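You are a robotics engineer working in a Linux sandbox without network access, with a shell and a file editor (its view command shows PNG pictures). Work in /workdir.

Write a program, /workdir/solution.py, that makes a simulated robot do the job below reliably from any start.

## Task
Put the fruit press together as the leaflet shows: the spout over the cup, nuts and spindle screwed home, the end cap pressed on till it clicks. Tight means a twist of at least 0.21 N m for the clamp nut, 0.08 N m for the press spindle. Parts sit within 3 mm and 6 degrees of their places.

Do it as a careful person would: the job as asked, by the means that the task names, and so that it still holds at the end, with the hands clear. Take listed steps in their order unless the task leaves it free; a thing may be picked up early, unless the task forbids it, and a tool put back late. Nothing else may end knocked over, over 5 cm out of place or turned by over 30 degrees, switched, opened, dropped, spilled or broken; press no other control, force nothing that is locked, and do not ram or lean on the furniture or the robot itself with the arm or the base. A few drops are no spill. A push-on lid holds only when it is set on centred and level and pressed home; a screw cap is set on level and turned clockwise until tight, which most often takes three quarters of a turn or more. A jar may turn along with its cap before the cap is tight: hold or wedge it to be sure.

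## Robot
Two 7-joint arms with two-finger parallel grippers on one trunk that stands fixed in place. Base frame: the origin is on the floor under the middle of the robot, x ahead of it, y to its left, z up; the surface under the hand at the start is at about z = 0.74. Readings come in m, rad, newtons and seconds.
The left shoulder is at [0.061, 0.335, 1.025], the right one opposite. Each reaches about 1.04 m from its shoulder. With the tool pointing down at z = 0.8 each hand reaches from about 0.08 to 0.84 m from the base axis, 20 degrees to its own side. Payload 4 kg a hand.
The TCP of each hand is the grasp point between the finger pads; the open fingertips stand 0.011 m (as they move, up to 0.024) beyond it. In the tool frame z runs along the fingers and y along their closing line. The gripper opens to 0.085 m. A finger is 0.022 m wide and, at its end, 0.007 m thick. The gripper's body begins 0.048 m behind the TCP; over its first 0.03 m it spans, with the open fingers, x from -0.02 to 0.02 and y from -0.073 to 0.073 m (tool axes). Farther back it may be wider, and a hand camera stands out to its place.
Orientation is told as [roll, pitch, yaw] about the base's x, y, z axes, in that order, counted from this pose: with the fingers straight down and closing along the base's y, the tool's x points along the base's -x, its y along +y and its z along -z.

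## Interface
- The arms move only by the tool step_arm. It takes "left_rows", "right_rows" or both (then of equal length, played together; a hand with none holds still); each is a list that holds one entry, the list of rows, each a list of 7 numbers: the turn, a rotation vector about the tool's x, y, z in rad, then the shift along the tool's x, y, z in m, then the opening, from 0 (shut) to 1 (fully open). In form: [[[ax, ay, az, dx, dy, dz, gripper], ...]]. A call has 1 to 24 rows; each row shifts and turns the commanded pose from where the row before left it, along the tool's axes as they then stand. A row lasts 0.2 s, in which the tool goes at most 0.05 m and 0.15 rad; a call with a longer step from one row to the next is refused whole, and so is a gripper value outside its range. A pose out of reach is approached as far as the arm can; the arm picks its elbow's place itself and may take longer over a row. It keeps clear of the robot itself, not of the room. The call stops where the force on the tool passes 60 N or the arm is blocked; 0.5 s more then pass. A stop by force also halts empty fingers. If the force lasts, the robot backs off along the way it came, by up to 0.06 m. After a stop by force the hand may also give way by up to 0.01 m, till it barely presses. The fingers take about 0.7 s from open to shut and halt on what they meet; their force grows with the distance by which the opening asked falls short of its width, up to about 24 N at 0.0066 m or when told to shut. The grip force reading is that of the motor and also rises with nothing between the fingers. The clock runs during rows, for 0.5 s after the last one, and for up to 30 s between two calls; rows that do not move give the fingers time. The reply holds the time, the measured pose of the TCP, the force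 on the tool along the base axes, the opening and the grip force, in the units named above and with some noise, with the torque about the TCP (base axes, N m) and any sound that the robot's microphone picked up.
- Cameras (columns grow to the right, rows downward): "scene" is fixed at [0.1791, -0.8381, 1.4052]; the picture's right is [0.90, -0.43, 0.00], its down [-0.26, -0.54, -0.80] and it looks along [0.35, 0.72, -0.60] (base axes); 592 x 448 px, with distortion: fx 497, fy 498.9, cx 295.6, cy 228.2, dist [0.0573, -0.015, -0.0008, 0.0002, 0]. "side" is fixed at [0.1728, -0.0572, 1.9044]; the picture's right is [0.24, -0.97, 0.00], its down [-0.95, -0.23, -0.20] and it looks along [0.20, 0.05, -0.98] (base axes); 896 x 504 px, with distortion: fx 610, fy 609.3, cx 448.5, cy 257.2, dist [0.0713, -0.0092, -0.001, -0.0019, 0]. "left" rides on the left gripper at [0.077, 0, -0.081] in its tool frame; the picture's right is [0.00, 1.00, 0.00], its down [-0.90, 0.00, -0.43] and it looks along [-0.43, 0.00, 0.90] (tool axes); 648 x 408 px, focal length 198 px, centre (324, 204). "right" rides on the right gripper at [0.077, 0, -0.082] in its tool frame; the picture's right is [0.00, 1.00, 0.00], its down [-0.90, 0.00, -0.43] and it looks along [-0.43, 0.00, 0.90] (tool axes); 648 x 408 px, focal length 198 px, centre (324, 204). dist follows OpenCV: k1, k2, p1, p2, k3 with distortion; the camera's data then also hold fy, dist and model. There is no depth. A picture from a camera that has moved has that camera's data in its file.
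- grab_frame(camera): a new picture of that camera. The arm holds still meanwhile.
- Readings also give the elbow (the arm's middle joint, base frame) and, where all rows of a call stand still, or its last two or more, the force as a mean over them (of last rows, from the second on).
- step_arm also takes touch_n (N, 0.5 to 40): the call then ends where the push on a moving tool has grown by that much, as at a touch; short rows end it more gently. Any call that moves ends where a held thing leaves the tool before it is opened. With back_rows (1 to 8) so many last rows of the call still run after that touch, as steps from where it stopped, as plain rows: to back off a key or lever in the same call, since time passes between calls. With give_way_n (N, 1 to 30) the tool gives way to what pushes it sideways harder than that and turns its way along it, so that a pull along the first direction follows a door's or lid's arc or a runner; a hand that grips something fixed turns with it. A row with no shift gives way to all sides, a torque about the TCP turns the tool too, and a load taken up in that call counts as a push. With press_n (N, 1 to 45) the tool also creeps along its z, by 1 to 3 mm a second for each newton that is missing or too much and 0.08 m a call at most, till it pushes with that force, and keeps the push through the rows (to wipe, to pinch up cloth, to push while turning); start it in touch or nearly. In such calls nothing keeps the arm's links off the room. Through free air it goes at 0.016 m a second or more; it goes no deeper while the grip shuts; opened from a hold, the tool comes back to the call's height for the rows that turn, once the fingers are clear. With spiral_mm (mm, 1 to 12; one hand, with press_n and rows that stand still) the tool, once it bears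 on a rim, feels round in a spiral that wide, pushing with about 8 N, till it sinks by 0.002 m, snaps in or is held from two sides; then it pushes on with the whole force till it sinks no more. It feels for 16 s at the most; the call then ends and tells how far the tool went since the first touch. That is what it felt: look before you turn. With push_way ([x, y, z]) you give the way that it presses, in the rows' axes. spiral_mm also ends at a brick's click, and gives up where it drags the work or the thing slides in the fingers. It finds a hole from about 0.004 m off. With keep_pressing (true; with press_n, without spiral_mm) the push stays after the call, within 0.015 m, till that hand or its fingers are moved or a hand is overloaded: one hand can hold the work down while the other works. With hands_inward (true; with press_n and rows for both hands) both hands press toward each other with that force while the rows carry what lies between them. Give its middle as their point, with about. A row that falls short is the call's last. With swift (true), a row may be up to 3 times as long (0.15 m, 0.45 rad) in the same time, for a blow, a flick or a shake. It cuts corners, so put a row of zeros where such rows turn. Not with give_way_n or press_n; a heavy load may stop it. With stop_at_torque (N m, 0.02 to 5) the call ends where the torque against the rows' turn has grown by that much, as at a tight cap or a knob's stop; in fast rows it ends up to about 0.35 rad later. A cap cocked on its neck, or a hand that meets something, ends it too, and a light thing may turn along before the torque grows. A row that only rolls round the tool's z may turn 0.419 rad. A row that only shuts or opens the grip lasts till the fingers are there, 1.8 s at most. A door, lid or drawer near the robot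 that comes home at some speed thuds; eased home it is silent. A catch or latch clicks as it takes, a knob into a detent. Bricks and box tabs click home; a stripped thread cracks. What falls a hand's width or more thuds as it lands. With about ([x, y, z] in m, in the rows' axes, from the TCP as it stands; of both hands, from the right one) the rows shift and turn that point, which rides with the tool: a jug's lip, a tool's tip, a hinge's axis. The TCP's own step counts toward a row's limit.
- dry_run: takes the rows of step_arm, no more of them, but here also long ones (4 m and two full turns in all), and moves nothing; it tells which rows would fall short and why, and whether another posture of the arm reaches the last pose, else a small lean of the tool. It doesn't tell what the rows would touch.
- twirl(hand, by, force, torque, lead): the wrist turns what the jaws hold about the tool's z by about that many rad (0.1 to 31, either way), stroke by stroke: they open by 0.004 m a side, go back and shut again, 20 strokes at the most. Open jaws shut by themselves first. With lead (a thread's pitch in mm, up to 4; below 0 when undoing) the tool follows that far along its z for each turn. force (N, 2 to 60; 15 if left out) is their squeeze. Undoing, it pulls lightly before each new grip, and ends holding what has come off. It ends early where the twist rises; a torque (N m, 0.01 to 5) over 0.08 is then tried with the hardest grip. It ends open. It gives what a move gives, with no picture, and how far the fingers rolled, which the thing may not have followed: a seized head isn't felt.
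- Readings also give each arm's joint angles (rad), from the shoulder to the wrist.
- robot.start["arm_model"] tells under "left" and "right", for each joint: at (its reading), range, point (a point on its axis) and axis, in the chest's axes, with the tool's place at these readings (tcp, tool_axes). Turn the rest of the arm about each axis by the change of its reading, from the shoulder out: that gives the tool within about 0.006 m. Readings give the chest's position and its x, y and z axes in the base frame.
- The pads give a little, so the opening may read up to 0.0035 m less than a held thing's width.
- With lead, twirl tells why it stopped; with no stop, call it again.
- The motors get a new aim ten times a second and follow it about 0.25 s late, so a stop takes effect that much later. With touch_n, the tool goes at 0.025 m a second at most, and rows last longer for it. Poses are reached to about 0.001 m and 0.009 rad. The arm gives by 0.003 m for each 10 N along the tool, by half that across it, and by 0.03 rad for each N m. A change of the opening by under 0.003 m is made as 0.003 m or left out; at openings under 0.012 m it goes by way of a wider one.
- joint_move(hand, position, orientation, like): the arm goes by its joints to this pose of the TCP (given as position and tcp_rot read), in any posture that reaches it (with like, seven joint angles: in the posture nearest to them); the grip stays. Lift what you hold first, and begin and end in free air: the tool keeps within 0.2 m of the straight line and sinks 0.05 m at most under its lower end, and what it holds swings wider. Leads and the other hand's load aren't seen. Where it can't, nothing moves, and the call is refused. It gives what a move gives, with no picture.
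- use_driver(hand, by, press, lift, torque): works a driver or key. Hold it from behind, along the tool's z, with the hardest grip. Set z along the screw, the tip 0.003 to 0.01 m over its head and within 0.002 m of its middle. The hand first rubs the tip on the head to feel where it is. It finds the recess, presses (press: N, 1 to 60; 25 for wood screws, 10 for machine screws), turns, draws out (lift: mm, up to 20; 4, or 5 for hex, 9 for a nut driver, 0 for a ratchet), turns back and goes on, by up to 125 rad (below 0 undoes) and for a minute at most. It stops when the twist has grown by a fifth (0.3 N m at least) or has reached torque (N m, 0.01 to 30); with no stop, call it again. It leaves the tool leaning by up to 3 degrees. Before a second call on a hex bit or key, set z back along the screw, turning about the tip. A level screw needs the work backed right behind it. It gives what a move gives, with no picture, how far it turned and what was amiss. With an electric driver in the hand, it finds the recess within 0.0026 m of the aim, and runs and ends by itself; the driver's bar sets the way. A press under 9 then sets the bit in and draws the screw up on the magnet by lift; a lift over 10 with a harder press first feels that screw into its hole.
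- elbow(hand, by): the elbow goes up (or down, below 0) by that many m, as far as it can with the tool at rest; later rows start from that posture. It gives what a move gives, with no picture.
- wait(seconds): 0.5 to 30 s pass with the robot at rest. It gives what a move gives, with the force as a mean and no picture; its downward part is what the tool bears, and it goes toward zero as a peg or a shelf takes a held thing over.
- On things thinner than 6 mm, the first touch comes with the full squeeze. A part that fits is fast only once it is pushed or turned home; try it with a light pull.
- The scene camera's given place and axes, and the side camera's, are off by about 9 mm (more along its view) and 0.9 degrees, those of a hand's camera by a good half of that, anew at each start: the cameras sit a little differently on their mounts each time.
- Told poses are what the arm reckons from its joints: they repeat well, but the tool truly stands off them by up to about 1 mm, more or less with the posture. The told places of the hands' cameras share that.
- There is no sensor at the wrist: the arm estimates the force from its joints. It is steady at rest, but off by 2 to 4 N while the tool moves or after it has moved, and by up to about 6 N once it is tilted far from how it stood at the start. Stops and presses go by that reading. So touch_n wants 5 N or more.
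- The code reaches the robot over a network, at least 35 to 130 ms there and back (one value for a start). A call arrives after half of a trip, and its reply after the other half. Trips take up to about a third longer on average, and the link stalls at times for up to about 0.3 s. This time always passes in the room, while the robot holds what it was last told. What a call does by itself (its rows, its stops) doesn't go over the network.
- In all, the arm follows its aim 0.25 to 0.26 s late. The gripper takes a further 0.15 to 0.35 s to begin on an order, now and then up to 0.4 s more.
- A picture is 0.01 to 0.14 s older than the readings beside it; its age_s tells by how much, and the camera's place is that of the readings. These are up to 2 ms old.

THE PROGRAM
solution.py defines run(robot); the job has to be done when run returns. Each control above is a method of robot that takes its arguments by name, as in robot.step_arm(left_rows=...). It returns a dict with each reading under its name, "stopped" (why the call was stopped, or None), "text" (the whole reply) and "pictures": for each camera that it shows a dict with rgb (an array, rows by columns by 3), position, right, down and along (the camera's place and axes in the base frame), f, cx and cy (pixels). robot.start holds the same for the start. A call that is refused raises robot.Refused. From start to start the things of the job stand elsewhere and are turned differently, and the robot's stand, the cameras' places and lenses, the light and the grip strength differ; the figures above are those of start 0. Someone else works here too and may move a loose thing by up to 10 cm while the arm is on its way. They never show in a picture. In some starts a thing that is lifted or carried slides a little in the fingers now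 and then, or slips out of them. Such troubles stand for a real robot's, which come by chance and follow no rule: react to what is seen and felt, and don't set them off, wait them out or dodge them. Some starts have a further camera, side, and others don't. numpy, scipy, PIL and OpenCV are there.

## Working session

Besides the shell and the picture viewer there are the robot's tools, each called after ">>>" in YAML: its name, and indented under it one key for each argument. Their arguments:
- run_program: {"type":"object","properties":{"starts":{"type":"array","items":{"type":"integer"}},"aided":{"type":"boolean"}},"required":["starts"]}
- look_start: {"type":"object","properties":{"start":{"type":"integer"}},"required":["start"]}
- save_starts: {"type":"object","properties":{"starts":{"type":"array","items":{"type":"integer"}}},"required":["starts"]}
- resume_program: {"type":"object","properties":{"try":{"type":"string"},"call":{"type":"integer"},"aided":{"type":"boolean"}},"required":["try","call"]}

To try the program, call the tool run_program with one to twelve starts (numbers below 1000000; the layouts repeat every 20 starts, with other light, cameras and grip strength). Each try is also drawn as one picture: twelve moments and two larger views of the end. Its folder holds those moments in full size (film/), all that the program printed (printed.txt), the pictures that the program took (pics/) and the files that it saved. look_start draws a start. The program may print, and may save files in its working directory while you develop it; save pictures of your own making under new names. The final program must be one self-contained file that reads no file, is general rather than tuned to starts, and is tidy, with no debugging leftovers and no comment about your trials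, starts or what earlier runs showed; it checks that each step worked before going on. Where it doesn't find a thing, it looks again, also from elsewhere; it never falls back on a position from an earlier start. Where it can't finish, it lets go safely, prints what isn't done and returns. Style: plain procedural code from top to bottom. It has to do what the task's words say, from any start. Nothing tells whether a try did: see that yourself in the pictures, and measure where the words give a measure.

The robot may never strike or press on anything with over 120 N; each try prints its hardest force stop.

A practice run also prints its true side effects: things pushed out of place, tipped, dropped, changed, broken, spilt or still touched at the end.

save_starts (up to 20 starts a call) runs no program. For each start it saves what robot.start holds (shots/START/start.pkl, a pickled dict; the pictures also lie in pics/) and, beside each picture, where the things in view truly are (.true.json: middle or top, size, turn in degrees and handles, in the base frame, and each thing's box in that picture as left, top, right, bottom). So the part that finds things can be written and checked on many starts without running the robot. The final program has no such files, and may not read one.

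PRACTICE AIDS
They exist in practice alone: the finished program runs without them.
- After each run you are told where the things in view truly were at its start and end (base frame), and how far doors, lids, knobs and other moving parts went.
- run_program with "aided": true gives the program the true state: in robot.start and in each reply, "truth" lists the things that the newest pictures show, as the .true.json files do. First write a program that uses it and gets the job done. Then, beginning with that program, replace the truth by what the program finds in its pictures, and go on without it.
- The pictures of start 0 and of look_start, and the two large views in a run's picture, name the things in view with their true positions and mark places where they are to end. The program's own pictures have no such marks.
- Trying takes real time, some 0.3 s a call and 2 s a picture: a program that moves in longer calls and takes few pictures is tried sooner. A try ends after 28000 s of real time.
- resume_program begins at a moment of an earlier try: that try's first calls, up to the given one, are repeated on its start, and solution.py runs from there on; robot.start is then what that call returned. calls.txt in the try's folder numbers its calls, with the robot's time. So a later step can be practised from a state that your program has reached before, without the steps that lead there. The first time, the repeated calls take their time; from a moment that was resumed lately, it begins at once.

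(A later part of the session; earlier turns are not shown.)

```bash
cd /workdir && cat src/20_pictures.py src/30_calibrate.py src/40_shapes.py
```

```text
# ---------------------------------------------------------------- pictures

def hand_boxes(width):
    """The hand as boxes in the tool frame: least and greatest x, y and z. The first two are the pads."""
    inner, tip = width / 2 / MM, tip_reach(width) / MM
    half = [(-11, inner, tip - 37, 11, inner + 7.5, tip),
            (-11, inner, tip - 37, 11, inner + 13, tip - 6),
            (-11, inner, tip - 37, 11, inner + 17, tip - 11),
            (-14, inner, tip - 55, 14, inner + 22, tip - 17),
            (-19, inner, tip - 70, 19, inner + 31, tip - 42),
            (-14, inner, tip - 70, 14, 46 + 0.65 * inner, tip - 52),
            (-20, 0, -110, 20, 67 + inner / 6, tip - 62)]
    boxes = [b for x0, y0, z0, x1, y1, z1 in half for b in ((x0, y0, z0, x1, y1, z1), (x0, -y1, z0, x1, -y0, z1))]
    boxes += [(-20, -45, -110, 20, 45, -46), (-40, -45, -160, 40, 45, -76), (30, -26, -130, 104, 26, -74),
              (-56, -19, -160, -30, 19, -80), (-49, -30, -370, 49, 30, -140), (-30, -49, -370, 30, 49, -140)]
    return np.array(boxes).reshape(-1, 2, 3) * MM


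def corners_of(boxes):
    return np.where(np.indices((2, 2, 2)).reshape(3, 8).T, boxes[..., 1:, :], boxes[..., :1, :])


def seat_camera(view, seat):
    view.c = view.p + view.R @ (CAMERA_PLACE + seat[:3])
    view.C = view.R @ turn(seat[3:]) @ CAMERA_AXES


def project(view, points):
    d = (points - view.c) @ view.C
    return d[..., :2] / np.maximum(d[..., 2:], 1e-3) * view.f + view.centre


def rays(view, pixels):
    flat = (pixels - view.centre) / view.f
    return unit(np.concatenate([flat, np.ones_like(flat[..., :1])], -1) @ view.C.T)


def sample(image, pixels):
    """The image between its pixels; pixels is a 2-D array of (column, row) pairs."""
    return cv2.remap(image, pixels.astype(np.float32), None, cv2.INTER_LINEAR)


def edge_field(tone, valid, blur=0.7):
    """Edges of light and of hue as doubled-angle vectors, up to 1 long on the crest of a clear edge."""
    light = tone.mean(2, keepdims=True)
    total = 0
    for image, width in ((tone, blur), ((tone - light) / (light + 0.3), 1.3 * blur)):
        soft = cv2.GaussianBlur(image, (0, 0), width)
        gx, gy = cv2.Scharr(soft, -1, 1, 0) / 32, cv2.Scharr(soft, -1, 0, 1) / 32
        field = np.dstack([np.sum(gx * gx - gy * gy, 2), np.sum(2 * gx * gy, 2)])
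        power = np.hypot(field[..., 0], field[..., 1])
        grain = 6 * np.percentile(power[valid], 35) + 3e-5
        total = total + field / (cv2.dilate(power, np.ones((3, 3))) + grain)[..., None]
    return total / np.maximum(1.3, np.hypot(total[..., :1], total[..., 1:]))


def make_view(hand, picture, position, width):
    axes = np.stack([picture["right"], picture["down"], picture["along"]], 1) @ CAMERA_AXES.T
    view = Record(hand=hand, rgb=picture["rgb"], p=np.array(position), R=Rotation.from_matrix(axes).as_matrix(),
                  f=picture["f"], centre=np.array([picture["cx"], picture["cy"]]) - 0.5, width=width, blockers=[])
    seat_camera(view, S.seat[hand])
    view.clear = np.zeros(view.rgb.shape[:2], np.uint8)
    view.clear[3:-3, 3:-3] = 1
    for box in hand_boxes(width)[:15]:
        outline = project(view, view.p + corners_of(box) @ view.R.T).round().astype(np.int32)
        cv2.fillConvexPoly(view.clear, cv2.convexHull(outline), 0)
    view.clear = cv2.erode(view.clear, np.ones((5, 5)))
    view.tone = np.sqrt(view.rgb / np.percentile(view.rgb[view.clear > 0], 80, axis=0)).astype(np.float32)
    view.edges = edge_field(view.tone, view.clear > 0)
    return view


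def snap(hand):
    picture = command("grab_frame", camera=hand)["pictures"][hand]
    return make_view(hand, picture, S.reading[hand + "_position"], jaw_width(hand))


def shown(view, points):
    """Which of these points lie in the picture and not behind the hand."""
    u, v = np.moveaxis(project(view, points).round().clip(0, [647, 407]).astype(int), -1, 0)
    return (view.clear[v, u] > 0) & ((points - view.c) @ view.C[:, 2] > 0.02)


def doubled(direction):
    x, y = direction[..., 0], direction[..., 1]
    return np.stack([x * x - y * y, 2 * x * y], -1)


def picture_normals(view, points, along):
    """Where these edge points show in the picture, and the direction across each edge there."""
    at = project(view, points)
    return at, unit(project(view, points + 0.0001 * along) - at) @ np.array([[0, 1], [-1, 0]])


def path_points(path, spacing):
    """Points spread along a chain of straight lines, and the direction of the line at each."""
    points, along = [], []
    for a, b in zip(path, path[1:]):
        count = int(np.ceil(norm(b - a) / spacing))
        points += [a + (b - a) * (i + 0.5) / count for i in range(count)]
        along += [unit(b - a)] * count
    return np.array(points), np.array(along)


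# ---------------------------------------------------------------- calibration

def from_above(view):
    """The picture as a camera in the same place would take it looking straight down, x down and y to the right."""
    middle = np.round(PLAN_FOCUS * 0.4 * view.C[:2, 2]) - PLAN_SIZE / 2
    slopes = (np.stack(np.mgrid[:PLAN_SIZE, :PLAN_SIZE], -1) + middle) / PLAN_FOCUS
    points = view.c + 0.3 * np.dstack([slopes, -np.ones(slopes.shape[:2])])
    pixels = project(view, points).astype(np.float32)
    return Record(tone=cv2.remap(view.tone, pixels, None, cv2.INTER_CUBIC), valid=shown(view, points),
                  pixels=pixels, slopes=slopes)


def features(view):
    plan = from_above(view)
    grey = (plan.tone.mean(2) ** 2 * 190).clip(0, 255).astype(np.uint8)
    sift = cv2.SIFT_create(1500, contrastThreshold=0.02, enable_precise_upscale=True)
    keys, codes = sift.detectAndCompute(grey, cv2.erode(plan.valid.astype(np.uint8), np.ones((9, 9))))
    return sample(plan.pixels, np.array([[key.pt for key in keys] + [(0, 0)]]))[0, :-1], codes


def matches(views):
    found, pairs = [features(view) for view in views], []
    for i, j in zip(*np.triu_indices(len(views), 1)):
        if norm(views[i].c - views[j].c) > 0.04 and min(len(found[i][0]), len(found[j][0])) > 5:
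            good = [a for a, b in cv2.BFMatcher().knnMatch(found[i][1], found[j][1], k=2)
                    if a.distance < 0.7 * b.distance]
            if len(good) > 5:
                pairs.append((views[i], views[j], found[i][0][[a.queryIdx for a in good]],
                              found[j][0][[a.trainIdx for a in good]]))
    return pairs


def ray_misses(a, b, in_a, in_b):
    """By how many pixels the rays of matched features miss each other."""
    stride = unit(b.c - a.c)
    across_a, across_b = np.cross(stride, rays(a, in_a)), np.cross(stride, rays(b, in_b))
    return a.f * np.sum(across_a * rays(b, in_b), 1) / np.hypot(norm(across_a), norm(across_b))


def find_pads(views):
    """A corner of each finger pad, in space and in the picture, from pictures with the same opening."""
    view = views[0]
    edges = edge_field(np.mean([v.tone for v in views], 0), view.clear > 0)
    corners, pixels = [], []
    for side in (1, -1):
        path = np.array([(11, 7.5, 0.9), (11, 0.25, 0.9), (-11, 0.25, 0.9), (-11, 0.25, -20)]) * MM
        path = (path + [0, view.width / 2, tip_reach(view.width)]) * [1, side, 1]
        at, across = picture_normals(view, *path_points(view.p + path @ view.R.T, 1.2 * MM))
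        shift = np.zeros(2)
        for step in (0.7, 0.05):
            shifts = shift + step * np.stack(np.mgrid[-45:46, -45:46], -1).reshape(-1, 2)
            shift = shifts[np.sum(sample(edges, at + shifts[:, None]) * doubled(across), (1, 2)).argmax()]
        corners.append(view.p + view.R @ path[1])
        pixels.append(project(view, corners[-1]) + shift)
    return np.array(corners), np.array(pixels)


def calibrate(hand, views, pairs, depth_slack):
    """Find how the camera sits on the hand. Its place along the fingers changes by no more than the slack."""
    def misses(seat, corners, pixels):
        for view in views:
            seat_camera(view, seat)
        near = np.tile((project(views[0], corners) - pixels).ravel() / 2, 100)
        return np.concatenate([ray_misses(*pair) for pair in pairs] + [near, seat * 20])

    slack = np.array([1, 1, depth_slack, 1, 1, 1])
    bounds = S.seat[hand] - slack, S.seat[hand] + slack
    for scale in (5, 1.5, 0.4):
        S.seat[hand] = least_squares(misses, S.seat[hand], args=find_pads(views), bounds=bounds,
                                     loss="cauchy", f_scale=scale, x_scale=MM).x


def triangulate(a, b, in_a, in_b):
    """The points in space that two pictures agree on."""
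    ray_a, ray_b = rays(a, in_a), rays(b, in_b)
    across = np.cross(ray_a, ray_b)
    depth = np.sum(np.cross(b.c - a.c, ray_b) * across, 1) / (norm(across) ** 2 + 1e-12)
    good = (abs(ray_misses(a, b, in_a, in_b)) < 0.6) & (norm(across) > 0.15) & (depth > 0.1) & (depth < 0.7)
    return (a.c + depth[:, None] * ray_a)[good]


# ---------------------------------------------------------------- what the parts look like

def turned(*corners, at=(0, 0, 0), lobes=(0, 0.0)):
    """A round body from the (radius, height) corners of its section, listed anticlockwise."""
    section = np.array(corners, float)
    solid = np.zeros((int(section[:, 1].max() * 4) + 6, int(section[:, 0].max() * 4) + 6), np.uint8)
    cv2.fillPoly(solid, [(section * 4 + [0, 1]).astype(np.int32)], 1)
    return Record(section=section, solid=cv2.erode(solid, np.ones((5, 5))) > 0, at=np.array(at, float), lobes=lobes)


def block(low, high):
    return Record(section=None, low=np.array(low, float), high=np.array(high, float), at=np.zeros(3))


def buried(shape, points):
    """Which of these points, in millimetres in the part's frame, lie well inside it."""
    found = np.zeros(points.shape[:-1], bool)
    for body in shape.bodies:
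        p = points - body.at
        if body.section is None:
            found |= np.all((p > body.low + 0.5) & (p < body.high - 0.5), -1)
        else:
            rows, columns = body.solid.shape
            found |= body.solid[(p[..., 2] * 4 + 1).clip(0, rows - 1).astype(int),
                                (np.hypot(p[..., 0], p[..., 1]) * 4).clip(0, columns - 1).astype(int)]
    return found


def ring_points(body, radius, height, count):
    angle = np.arange(count) * 2 * PI / count
    lobes, depth = body.lobes

    def at(angle):
        return heading(angle) * (radius * (1 + depth * np.cos(lobes * angle)))[:, None] + UP * height + body.at

    return at(angle), unit(at(angle + 0.01) - at(angle - 0.01))


def shape_of(*bodies):
    """Collect the sharp edges of these bodies, their rounded flanks and a cloud of points on their skin."""
    edges, flanks, skin = [], [np.zeros((0, 7))], []
    for body in bodies:
        if body.section is None:
            (x0, y0, z0), (x1, y1, z1) = body.low + body.at, body.high + body.at
            for z in (z0, z1):
                edges.append(path_points(np.array([(x0, y0, z), (x1, y0, z), (x1, y1, z), (x0, y1, z), (x0, y0, z)]), 6))
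            skin.append(np.stack(np.meshgrid(np.linspace(x0, x1, int(x1 - x0) // 4 + 2),
                                             np.linspace(y0, y1, int(y1 - y0) // 4 + 2), [z0, z1]), -1).reshape(-1, 3))
            continue
        for a, b in zip(body.section, np.roll(body.section, -1, 0)):
            if a[0] > 0 and (len(body.section) > 2 or a[0] < b[0]):
                edges.append(ring_points(body, *a, 6 * int(np.clip(a[0] / 3 + 0.5, 1, 10))))
            spots = np.vstack([a, path_points([a, b], 3)[0]])
            skin += [ring_points(body, r, h, int(r * 1.6) + 1)[0] for r, h in spots]
            if b[1] - a[1] > 3 and a[0] > 0:
                flanks.append([(*body.at, r, h, *unit(b - a)) for r, h in spots[1:]])
    shape = Record(bodies=bodies, points=np.vstack([e[0] for e in edges]), along=np.vstack([e[1] for e in edges]),
                   flanks=np.vstack(flanks), skin=np.vstack(skin) * MM)
    shape.radius, shape.height = norm(shape.skin[:, :2]).max(), shape.skin[:, 2].max()
    return shape


def outline(shape, eye):
    """The edge points that an eye sees, and the way the edge runs at each; all in the part's frame."""
    eye = eye / MM
    centre, (radius, height, outward, upward) = shape.flanks[:, :3], shape.flanks[:, 3:].T
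    to_eye = eye - centre
    cosine = (radius + outward / upward * (to_eye[:, 2] - height)) / (norm(to_eye[:, :2]) + 1e-6)
    points, along = [shape.points], [shape.along]
    for side in (1, -1):
        way = heading(np.arctan2(to_eye[:, 1], to_eye[:, 0]) + side * np.arccos(cosine.clip(-1, 1)))
        points.append((centre + way * radius[:, None] + UP * height[:, None])[abs(cosine) < 1])
        along.append((way * outward[:, None] + UP * upward[:, None])[abs(cosine) < 1])
    points, along = np.vstack(points), np.vstack(along)
    sight = unit(eye - points)
    steps = np.cumsum(np.linspace(0.8, 2.4, 20 + int(shape.radius / MM + shape.height / MM / 2)))
    seen = ~buried(shape, points[:, None] + steps[:, None] * sight[:, None]).any(1)
    seen &= norm(np.cross(sight, along)) > 0.25
    return points[seen] * MM, along[seen]


def post(x):
    return turned((0, 15), (14.8, 15), (11.2, 95), (4, 95), (4, 194), (3, 195), (0, 195), at=(x, 0, 0))


def hole(radius, height, x=0, lobes=(0, 0.0)):
    return turned((radius, height), (radius + 0.01, height), at=(x, 0, 0), lobes=lobes)


def tube(radius, height):
    return turned((6, 0), (radius, 0), (radius, height), (6, height), (4.4, height - 1.6), (4.4, 1.6))


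SHAPES = {
    "board": shape_of(block((-139.4, -139.4, 0), (139.4, 139.4, 10))),
    "base": shape_of(block((-104.6, -124.6, 0), (104.6, 64.6, 13)), post(82), post(-82),
                     turned((0, 15), (40, 15), (40, 53), (37.5, 55), (0, 55)),
                     turned((23.5, 15), (28, 15), (25.7, 18), at=(0, -93, 0))),
    "cup": shape_of(turned((0, 0), (22, 0), (26, 36), (23.4, 36), (19.5, 4), (0, 4))),
    "tray": shape_of(turned((41, 0), (46, 0), (46, 8), (56, 8), (56, 28), (53, 28), (53, 12), (0, 12), (0, 7), (41, 7)),
                     block((-11, -84, 8.5), (11, -54, 20.5))),
    "basket": shape_of(turned((39.25, 0), (42, 0), (42, 55), (39.25, 55))),
    "strainer": shape_of(turned((0, 0), (38, 0), (38, 4.3), (7, 4.3), (7, 18), (4.75, 20), (0, 20))),
    "plunger": shape_of(turned((0, 0), (37.5, 0), (37.5, 8), (13, 8), (13, 68.5), (11, 70), (0, 70))),
    "sleeve": shape_of(tube(11, 60)),
    "yoke": shape_of(block((-98, -17, 0), (98, 17, 15.3)), hole(4.3, 16, -82), hole(7.3, 16), hole(4.3, 16, 82)),
    "washer": shape_of(tube(12, 8)),
    "nut": shape_of(turned((3.9, 0), (9, 0), (9, 6), (15.5, 6), (15.5, 18.6), (3.9, 19))),
    "spindle": shape_of(turned((0, 0), (4.5, 0), (4.5, 12), (6, 12), (6, 35), (14, 35), (14, 51), (5.7, 51),
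                               (5.7, 63), (3, 63), (3, 73), (0, 73))),
    "wheel": shape_of(turned((0, 0), (27.7, 0), (27.7, 11.7), (0, 11.7), lobes=(6, -0.025)), hole(6, 12, 0, (6, 0.06))),
    "cap": shape_of(turned((0, 0), (9, 0), (9, 13.4), (5, 18), (0, 18))),
    "stand": shape_of(turned((7.25, 0), (18, 0), (18, 36), (7.25, 36))),
}

KEYED = ("board", "base", "yoke", "tray")  # all other things are round, so their turn doesn't matter

# In the order of search: the least score, the least and greatest lightness, and the ranges of warmth and greenness.
LOOKS = {
    "board": (0.25, 0.6, 1.0, (0.15, 0.5), (-0.05, 0.1)),
    "base": (0.35, 0.3, 0.8, (-0.5, 0.1), (0.1, 0.5)),
    "yoke": (0.45, 0.3, 0.8, (-0.5, 0.1), (0.1, 0.5)),
    "wheel": (0.40, 0.3, 0.8, (0.4, 2.0), (-0.8, -0.15)),
    "plunger": (0.38, 0.8, 1.3, (-0.12, 0.18), (-0.06, 0.06)),
    "strainer": (0.34, 0.6, 1.1, (-0.15, 0.12), (-0.07, 0.05)),
    "basket": (0.35, 0.35, 1.0, (-0.15, 0.55), (-0.08, 0.1)),
    "tray": (0.22, 0.45, 1.1, (-0.15, 0.2), (-0.07, 0.07)),
    "cup": (0.38, 0.55, 1.0, (-0.02, 0.32), (-0.05, 0.1)),
    "stand": (0.30, 0.4, 0.9, (0.25, 0.9), (-0.08, 0.12)),
    "washer": (0.25, 0.3, 1.1, (0.24, 1.5), (0.04, 0.4)),
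    "nut": (0.26, 0.0, 0.63, (-0.15, 0.45), (-0.08, 0.1)),
    "cap": (0.33, 0.0, 0.58, (-0.15, 1.0), (-0.08, 0.22)),
    "sleeve": (0.34, 0.45, 1.1, (-0.15, 0.55), (-0.06, 0.1)),
    "spindle": (0.20, 0.45, 1.1, (-0.15, 0.33), (-0.06, 0.08)),
}


# ---------------------------------------------------------------- fitting a part to pictures

def part_at(kind, p, axes):
    return Record(kind=kind, shape=SHAPES[kind], p=np.array(p, float), R=np.array(axes), score=0.0)


def middle_of(part):
    return part.p + part.R[:, 2] * part.shape.height / 2


def skin_of(part):
    return part.p + part.shape.skin @ part.R.T


def tilt_of(part):
    return np.arccos(np.clip(part.R[2, 2], -1, 1))


def carried(frame, part):
    """Where a part is in the room, given its place in the frame of a tool or of another part."""
    return part_at(part.kind, frame.p + frame.R @ part.p, frame.R @ part.R)


def relative(frame, part):
    return part_at(part.kind, (part.p - frame.p) @ frame.R, frame.R.T @ part.R)


def hides(part, eye, points):
    """Which of these points the part hides from the eye."""
    points, eye = (points - part.p) @ part.R, (eye - part.p) @ part.R
    sight, shape = unit(eye - points), part.shape
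    box = np.array([[-shape.radius, -shape.radius, 0], [shape.radius, shape.radius, shape.height]])
    ends = (box[:, None] - points) / np.where(abs(sight) < 1e-6, 1e-6, sight)
    first, last = ends.min(0).max(1).clip(MM), ends.max(0).min(1)
    found = last > first
    steps = np.linspace(first[found], last[found], 12 + int(shape.height / MM / 1.5), axis=1)
    found[found] = buried(shape, (points[found, None] + steps[..., None] * sight[found, None]) / MM).any(1)
    return found


def edges_in(view, part, blockers=()):
    """The part's edge points that show in this picture, and the way the edge runs at each."""
    points, along = outline(part.shape, (view.c - part.p) @ part.R)
    points, along = part.p + points @ part.R.T, along @ part.R.T
    seen = shown(view, points)
    for other in (*view.blockers, *blockers):
        seen[seen] = ~hides(other, view.c, points[seen])
    return points[seen], along[seen]


def fit(part, views, free, reach=3 * MM, edges_of=edges_in):
    """Move a copy of the part till its edges lie on those in the pictures, and score the match from 0 to 1.

    free gives the freedom of shift along and turn about each axis: 0 holds it, 1 leaves it loose."""
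    part, notches = part_at(part.kind, part.p, part.R), np.linspace(-3, 3, 31)
    loose = np.array(free) * np.repeat([0.01, 0.3], 3)
    for blur in (reach, reach / 3):
        middle, rates, offsets, strengths = middle_of(part), [], [], []
        for view in views:
            points, along = edges_of(view, part)
            if len(points) > 5:
                at, across = picture_normals(view, points, along)
                rate = np.sum((project(view, points[:, None] + 0.0001 * np.eye(3)) - at[:, None])
                              * across[:, None], 2) / 0.0001
                offset = np.maximum(blur * norm(rate), 0.9)[:, None] * notches
                found = sample(view.edges, at[:, None] + offset[..., None] * across[:, None])
                rates.append(np.hstack([rate, np.cross(points - middle, rate)]) * loose)
                offsets.append(offset)
                strengths.append(np.sum(found * doubled(across)[:, None], 2))
        if not rates:
            return part
        rates, offsets, strengths = np.vstack(rates), np.vstack(offsets), np.vstack(strengths)
        pull, step = strengths.clip(0) ** 2, np.zeros(6)
        for share in np.linspace(1, 0.3, 10):
            width = np.maximum(share * offsets[:, -1:] / 3, 0.7)
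            weights = pull * np.exp(-0.5 * ((offsets - (rates @ step)[:, None]) / width) ** 2)
            aim = np.sum(weights * offsets, 1) / (weights.sum(1) + 1e-9)
            trust = weights.max(1)[:, None]
            step = np.linalg.solve(rates.T @ (trust * rates) + 3 * np.eye(6), (trust * rates).T @ aim)
        moved = turn(step[3:] * loose[3:])
        part.p, part.R = middle + step[:3] * loose[:3] + moved @ (part.p - middle), moved @ part.R
    nearby = np.exp(-0.5 * ((offsets - (rates @ step)[:, None]) / 0.5) ** 2) + 1e-9
    part.score = np.sum(np.sum(nearby * strengths, 1) / nearby.sum(1)) / (len(rates) + 10)
    return part
```

```bash
cd /workdir && cat src/50_search.py
```

```text
# ---------------------------------------------------------------- searching the table

def survey_stack(views, low, high):
    """For each height over this patch of table, the edges and the colours that the pictures agree on."""
    size = np.ceil((np.array(high) - low) / CELL).astype(int)
    edges, tones = np.zeros((LAYERS, *size, 3), np.float32), np.zeros((LAYERS // 3, *size, 3), np.float32)
    for view in views:
        plan = from_above(view)
        weight = plan.valid / (1 + np.sum(plan.slopes ** 2, 2)) ** 3 / (view.c[2] - S.table) ** 2
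        weight = weight[..., None].astype(np.float32)
        fields = np.dstack([edge_field(plan.tone, plan.valid, 0.9) * weight, weight]), plan.tone * weight
        for k in range(LAYERS):
            drop = view.c[2] - S.table - k * LAYER
            if drop < 0.05:
                break
            scale, corner = CELL / drop * PLAN_FOCUS, ((low - view.c[:2]) / drop - plan.slopes[0, 0]) * PLAN_FOCUS
            for layers, field in zip((edges, tones), fields):
                if k < len(layers):
                    layers[k] += cv2.warpAffine(field, np.array([[scale, 0, corner[1]], [0, scale, corner[0]]]),
                                                tuple(size[::-1]), flags=cv2.INTER_LINEAR | cv2.WARP_INVERSE_MAP)
    tones /= edges[:len(tones), ..., 2:] + 1e-6
    odd, greyer = [], []
    for tone in tones:
        ground = (cv2.medianBlur((tone * 200).clip(0, 255).astype(np.uint8), 45) / 200).astype(np.float32)
        change = ground - tone
        odd.append(np.minimum(1, 2 * norm(change) + 6 * abs(change[..., 0] - change[..., 2])))
        greyer.append(np.clip(2 * change.mean(2) + 4 * (hues(ground)[1] - hues(tone)[1]), 0, 1))
    return Record(low=np.array(low), tones=tones, odd=odd, greyer=greyer,
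                  edges=np.moveaxis(edges[..., :2] / (edges[..., 2:] + 0.5), 3, 1).copy())


def hues(tone):
    """The lightness, warmth and greenness of these colours."""
    red, green, blue = np.moveaxis(tone, -1, 0)
    light = (red + green + blue) / 3 + 1e-4
    return light, (red - blue) / light, (green - (red + blue) / 2) / light


def rests(kind, lying):
    """The ways a thing can rest on the table or a board: on its side, or else upright or leaning on a board's edge."""
    shape, floors = SHAPES[kind], (0, BOARD_THICKNESS) + (PLATE_THICKNESS,) * bool(S.lost)
    if lying:
        ways = [(turn(PI / 2 * heading(a)), floor) for a in np.arange(40) * PI / 20 for floor in floors]
    elif kind == "board":
        ways = [(spin(yaw), 0) for yaw in np.arange(75) * PI / 150]
    elif kind == "base":
        ways = [(spin(yaw), 0) for yaw in np.arange(100) * PI / 50]
    elif kind == "yoke":
        ways = [(spin(yaw), floor) for yaw in np.arange(72) * PI / 72 for floor in floors]
    else:
        tilts = np.arcsin((BOARD_THICKNESS / shape.radius / np.array([1.1, 1.8])).clip(0, 0.8))
        ways = [(np.eye(3), floor) for floor in floors]
        ways += [(turn(tilt * heading(a)), 0) for tilt in tilts for a in np.arange(8) * PI / 4
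                 if shape.height < 2 * shape.radius + MM]
    return [part_at(kind, [0, 0, S.table + floor - (shape.skin @ axes[2]).min()], axes) for axes, floor in ways]


def edge_taps(way, stack):
    """Two sets of (image, offset, weight) that add up how well edges of either direction fit a thing resting so."""
    points, along = outline(way.shape, way.R[2])
    points, along = points @ way.R.T + way.p - UP * S.table, along @ way.R.T
    layers = np.round(points[:, 2] / LAYER).clip(0).astype(int)
    lengthwise = abs(unit(along[:, :2]) @ unit(way.R[:2, 0])) > 0.7
    for group in (lengthwise, ~lengthwise):
        keep = np.flatnonzero(group & (layers < LAYERS) & (norm(along[:, :2]) > 0.5))
        keep = keep[np.linspace(0, len(keep) - 1, min(len(keep), 24)).astype(int)]
        yield [(image, points[n], -weight / (len(keep) + 3))
               for n in keep for image, weight in zip(stack.edges[layers[n]], doubled(unit(along[n, 1::-1])))]


def blot_taps(way, stack):
    """The same for a thing on its side, whose glints drown its edges: it stands out, and the ground beside it doesn't."""
    images = stack.greyer if way.kind == "spindle" else stack.odd
    image = images[min(int((way.p[2] - S.table) / LAYER), len(images) - 1)]
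    axis, across = way.R[:, 2], np.cross(UP, way.R[:, 2])
    heights = np.linspace(0.05, 0.95, 10) * way.shape.height
    radii = [norm(way.shape.skin[abs(way.shape.skin[:, 2] - h) < 2 * MM, :2]).max() for h in heights]
    for side in (1, -1):
        taps = [(image, h * axis + side * offset * across, weight / 10) for h, r in zip(heights, radii)
                for offset, weight in ((0.6 * r, 1), (r + 5 * MM, -0.6))]
        yield taps + [(image, axis * (way.shape.height / 2 + side * (way.shape.height / 2 + 6 * MM)), -0.15)]


def guesses(kind, stack, lying, allowed, count):
    """The allowed places that look most like this thing."""
    ways, margin = rests(kind, lying), int((SHAPES[kind].radius + SHAPES[kind].height) / CELL) + 10
    rows, columns = allowed.shape
    best, which = np.zeros((rows, columns), np.float32), np.zeros((rows, columns), int)
    for n, way in enumerate(ways):
        score, centre = 1, middle_of(way) * [1, 1, 0]
        for taps in (blot_taps if lying else edge_taps)(way, stack):
            total = np.zeros((rows + 2 * margin, columns + 2 * margin), np.float32)
            for image, offset, weight in taps:
                i, j = margin - np.round((offset - centre)[:2] / CELL).astype(int)
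                patch = total[i:i + rows, j:j + columns]
                cv2.scaleAdd(image, float(weight), patch, patch)
            score = score * total[margin:-margin, margin:-margin].clip(0)
        which[score > best] = n
        best = np.maximum(best, score)
    peaks = np.argwhere((best == cv2.dilate(best, np.ones((9, 9)))) & (best > 0) & allowed)
    found = []
    for i, j in peaks[np.argsort(-best[tuple(peaks.T)])[:count]]:
        way = ways[which[i, j]]
        place = np.append(stack.low + CELL * np.array([i, j]) - middle_of(way)[:2], 0)
        found.append(part_at(kind, way.p + place, way.R))
        found[-1].score = np.sqrt(best[i, j])
    return found


def right_colour(part, views):
    """Whether the part's upper side has the lightness, warmth and greenness of its kind."""
    skin = skin_of(part)
    skin = skin[np.linspace(0, len(skin) - 1, 300).astype(int)]
    inward = skin + 1.5 * MM * unit(middle_of(part) - skin) * [1, 1, 0]
    tones = [np.zeros((0, 3))]
    for view in views:
        sight = unit(view.c - skin) * 2 * MM
        behind = buried(part.shape, (skin[:, None] + sight[:, None] * np.arange(1, 20)[:, None] - part.p) @ part.R / MM)
        tones.append(sample(view.tone, project(view, inward)[None])[0][shown(view, skin) & ~behind.any(1)])
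    light, warm, green = hues(np.median(np.vstack(tones + [np.ones((1, 3))]), 0))
    _, darkest, lightest, warmth, greenness = LOOKS[part.kind]
    return darkest < light < lightest and warmth[0] < warm < warmth[1] and greenness[0] < green < greenness[1]


def nearest_views(views, point, count=7):
    return sorted((v for v in views if shown(v, point)), key=lambda v: norm((v.c - point) * [1, 1, 0.7]))[:count]


def floor_under(points):
    """The height of the table, a board or the press's plate under each point."""
    height = np.full(points.shape[:-1], S.table)
    for board in S.boards:
        height[abs((points - board.p) @ board.R[:, :2]).max(-1) < BOARD_SIDE / 2] = S.table + BOARD_THICKNESS
    if S.base:
        on_plate = np.all(abs((points - S.base.p) @ S.base.R[:, :2] - PLATE_MIDDLE) < PLATE_SIDES / 2, -1)
        height[on_plate] = S.table + PLATE_THICKNESS
    return height


def laid_flat(part):
    """The part stood upright or laid on its side, whichever is nearer, on the surface under it if that is close."""
    axis = unit(part.R[:, 2] * [1, 1, 0]) if tilt_of(part) > 1.2 else UP
    flat = part_at(part.kind, middle_of(part) - axis * part.shape.height / 2, turn(lean_of(axis)) @ spin(yaw_of(part.R)))
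    floor = S.table if part.kind in ("board", "base") else floor_under(middle_of(part)[None])[0]
    gap = skin_of(flat)[:, 2].min() - floor - MM * (part.kind == "spindle" and axis is UP)
    if abs(gap) < 0.007:
        flat.p[2] -= gap
    return flat, abs(gap) < 0.007


def refit(part, views):
    """Fit a loose part; it is taken to rest flat unless the pictures clearly say otherwise."""
    turns = part.kind in KEYED or tilt_of(part) > 1.2
    loose = fit(part, views, [1, 1, 0.3, *[0.2 if tilt_of(part) > 1.2 else 1] * 2, turns])
    flat, resting = laid_flat(loose)
    flat = fit(flat, views, [1, 1, 0 if resting else 0.3, 0, 0, turns])
    core = flat.p + (flat.shape.skin - 2 * MM * unit(flat.shape.skin * [1, 1, 0])) @ flat.R.T
    sunk = part.kind not in ("board", "base") and (floor_under(core) - core[:, 2]).max() > 0.005
    return flat if flat.score > (1.1 if sunk else 0.9) * loose.score else loose


def leanings(part):
    """The ways in which a thing that reaches over a board's edge may lean on it."""
    skin, ways = skin_of(part), []
    over = floor_under(skin) > S.table
    if part.kind not in ("board", "base") and 0 < over.mean() < 0.8:
        hinge = unit(np.cross(UP, skin[~over].mean(0) - skin[over].mean(0)))
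        for tilt in np.arcsin((BOARD_THICKNESS / part.shape.radius / np.array([1.1, 1.4, 2])).clip(0, 0.8)):
            axes = turn(tilt * hinge) @ spin(yaw_of(part.R))
            way = part_at(part.kind, middle_of(part) - axes[:, 2] * part.shape.height / 2, axes)
            way.p[2] += (floor_under(skin_of(way)) - skin_of(way)[:, 2]).max()
            ways.append(way)
    return ways


def settle(guess, views):
    """Fit a part from a rough guess, which doesn't tell which way a spout points or which end is which."""
    if tilt_of(guess) > 1.2:
        return max((refit(way, views) for way in (guess, end_for_end(guess))), key=score_of)
    if guess.kind == "tray":
        tray = fit(guess, views, [1, 1, 0.3, 1, 1, 0])
        guess = max((fit(part_at("tray", tray.p, tray.R @ spin(yaw)), views[:4], [0, 0, 0, 0, 0, 0.3], edges_of=spout_in)
                     for yaw in np.arange(30) * PI / 15), key=score_of)
    part = refit(guess, views)
    return max([part] + [refit(way, views) for way in leanings(part)], key=score_of)


def end_for_end(part):
    return part_at(part.kind, 2 * middle_of(part) - part.p, part.R * [1, -1, -1])


def spout_in(view, tray):
    points, along = edges_in(view, tray)
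    keep = (points - tray.p) @ tray.R[:, 1] < -0.057
    return points[keep], along[keep]


def score_of(part):
    return part.score


def footprint(part):
    return cv2.convexHull(skin_of(part)[:, :2].astype(np.float32))[:, 0]


def paint(mask, low, polygon, value):
    cv2.fillConvexPoly(mask, np.round((polygon - low) / CELL)[:, ::-1].astype(np.int32), value)


def find(kind, count, views, stack, others):
    """Up to so many things of this kind in the stack's patch of table, apart from the others."""
    allowed, found = np.zeros(stack.odd[0].shape, np.uint8), []
    paint(allowed, stack.low, S.table_top, 1)
    paint(allowed, stack.low, S.behind_leaflet, 0)
    for lying in (False, True)[:1 if kind in KEYED + ("strainer", "wheel", "stand") else 2]:
        for other in others + found:
            if lying or (kind, other.kind) != ("spindle", "stand"):
                paint(allowed, stack.low, footprint(other), 0)
        candidates = []
        for guess in guesses(kind, stack, lying, allowed > 0, count + (6 if lying else 3)):
            near = nearest_views(views, middle_of(guess))
            part = settle(guess, near)
            if right_colour(part, near):
                candidates.append(part)
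        for part in sorted(candidates, key=score_of, reverse=True):
            apart = all(norm(middle_of(part) - middle_of(other)) > max(1.4 * part.shape.radius, 0.6 * part.shape.height)
                        for other in found)
            if apart and len(found) < count and part.score > LOOKS[kind][0] * (0.7 if lying else 1):
                found.append(part)
        if len(found) == count:
            break
    return found


def map_table(stack):
    """Outline the table top: the largest patch that is white, wooden or green."""
    light, warm, green = hues(stack.tones[0])
    top = (light > 0.84) & (abs(warm) < 0.08) | (light > 0.66) & (abs(warm - 0.33) < 0.15) | (green > 0.1)
    top = cv2.morphologyEx(top.astype(np.uint8), cv2.MORPH_OPEN, np.ones((9, 9)))
    outlines = cv2.findContours(top, cv2.RETR_EXTERNAL, cv2.CHAIN_APPROX_SIMPLE)[0]
    S.table_top = cv2.convexHull(max(outlines, key=cv2.contourArea))[:, 0, ::-1] * CELL + stack.low


def map_leaflet(cloud):
    """The leaflet is the large sloping plane among the points that the pictures agree on."""
    cloud = cloud[(cloud[:, 2] > S.table + 0.03) & (cloud[:, 2] < S.table + 0.32)]
    trios = cloud[np.random.default_rng(0).integers(len(cloud), size=(600, 3))]
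    normals = unit(np.cross(trios[:, 1] - trios[:, 0], trios[:, 2] - trios[:, 0]))
    near = abs(np.sum((cloud[:, None] - trios[:, 0]) * normals, 2)) < 4 * MM
    sheet = cloud[near[:, (near.sum(0) * (abs(normals[:, 2]) < 0.85) * (norm(normals) > 0.5)).argmax()]]
    centre = sheet.mean(0)
    normal = np.linalg.svd(sheet - centre, full_matrices=False)[2][2]
    across = unit(np.cross(UP, normal))
    slope = np.cross(normal, across)
    left, right = np.percentile((sheet - centre) @ across, [0.5, 99.5]) + [-0.017, 0.017]
    foot = (S.table - centre[2]) / slope[2]
    top = max(((sheet - centre) @ slope).max() + 0.03, foot + LEAFLET_HEIGHT)
    u, v = np.meshgrid(np.linspace(left, right, 45), np.linspace(foot, top, 32))
    S.leaflet = (centre + u[..., None] * across + v[..., None] * slope).reshape(-1, 3)
    S.behind_leaflet = np.array([centre + u * across + v * slope for u, v in (
        (left, foot), (right, foot), (right, top + 0.3), (left, top + 0.3))])[:, :2]


def find_all(views, stack, wanted, known):
    found = []
    for kind in LOOKS:
        if kind in wanted:
            found += find(kind, wanted.count(kind), views, stack, known + found)
    return found
```

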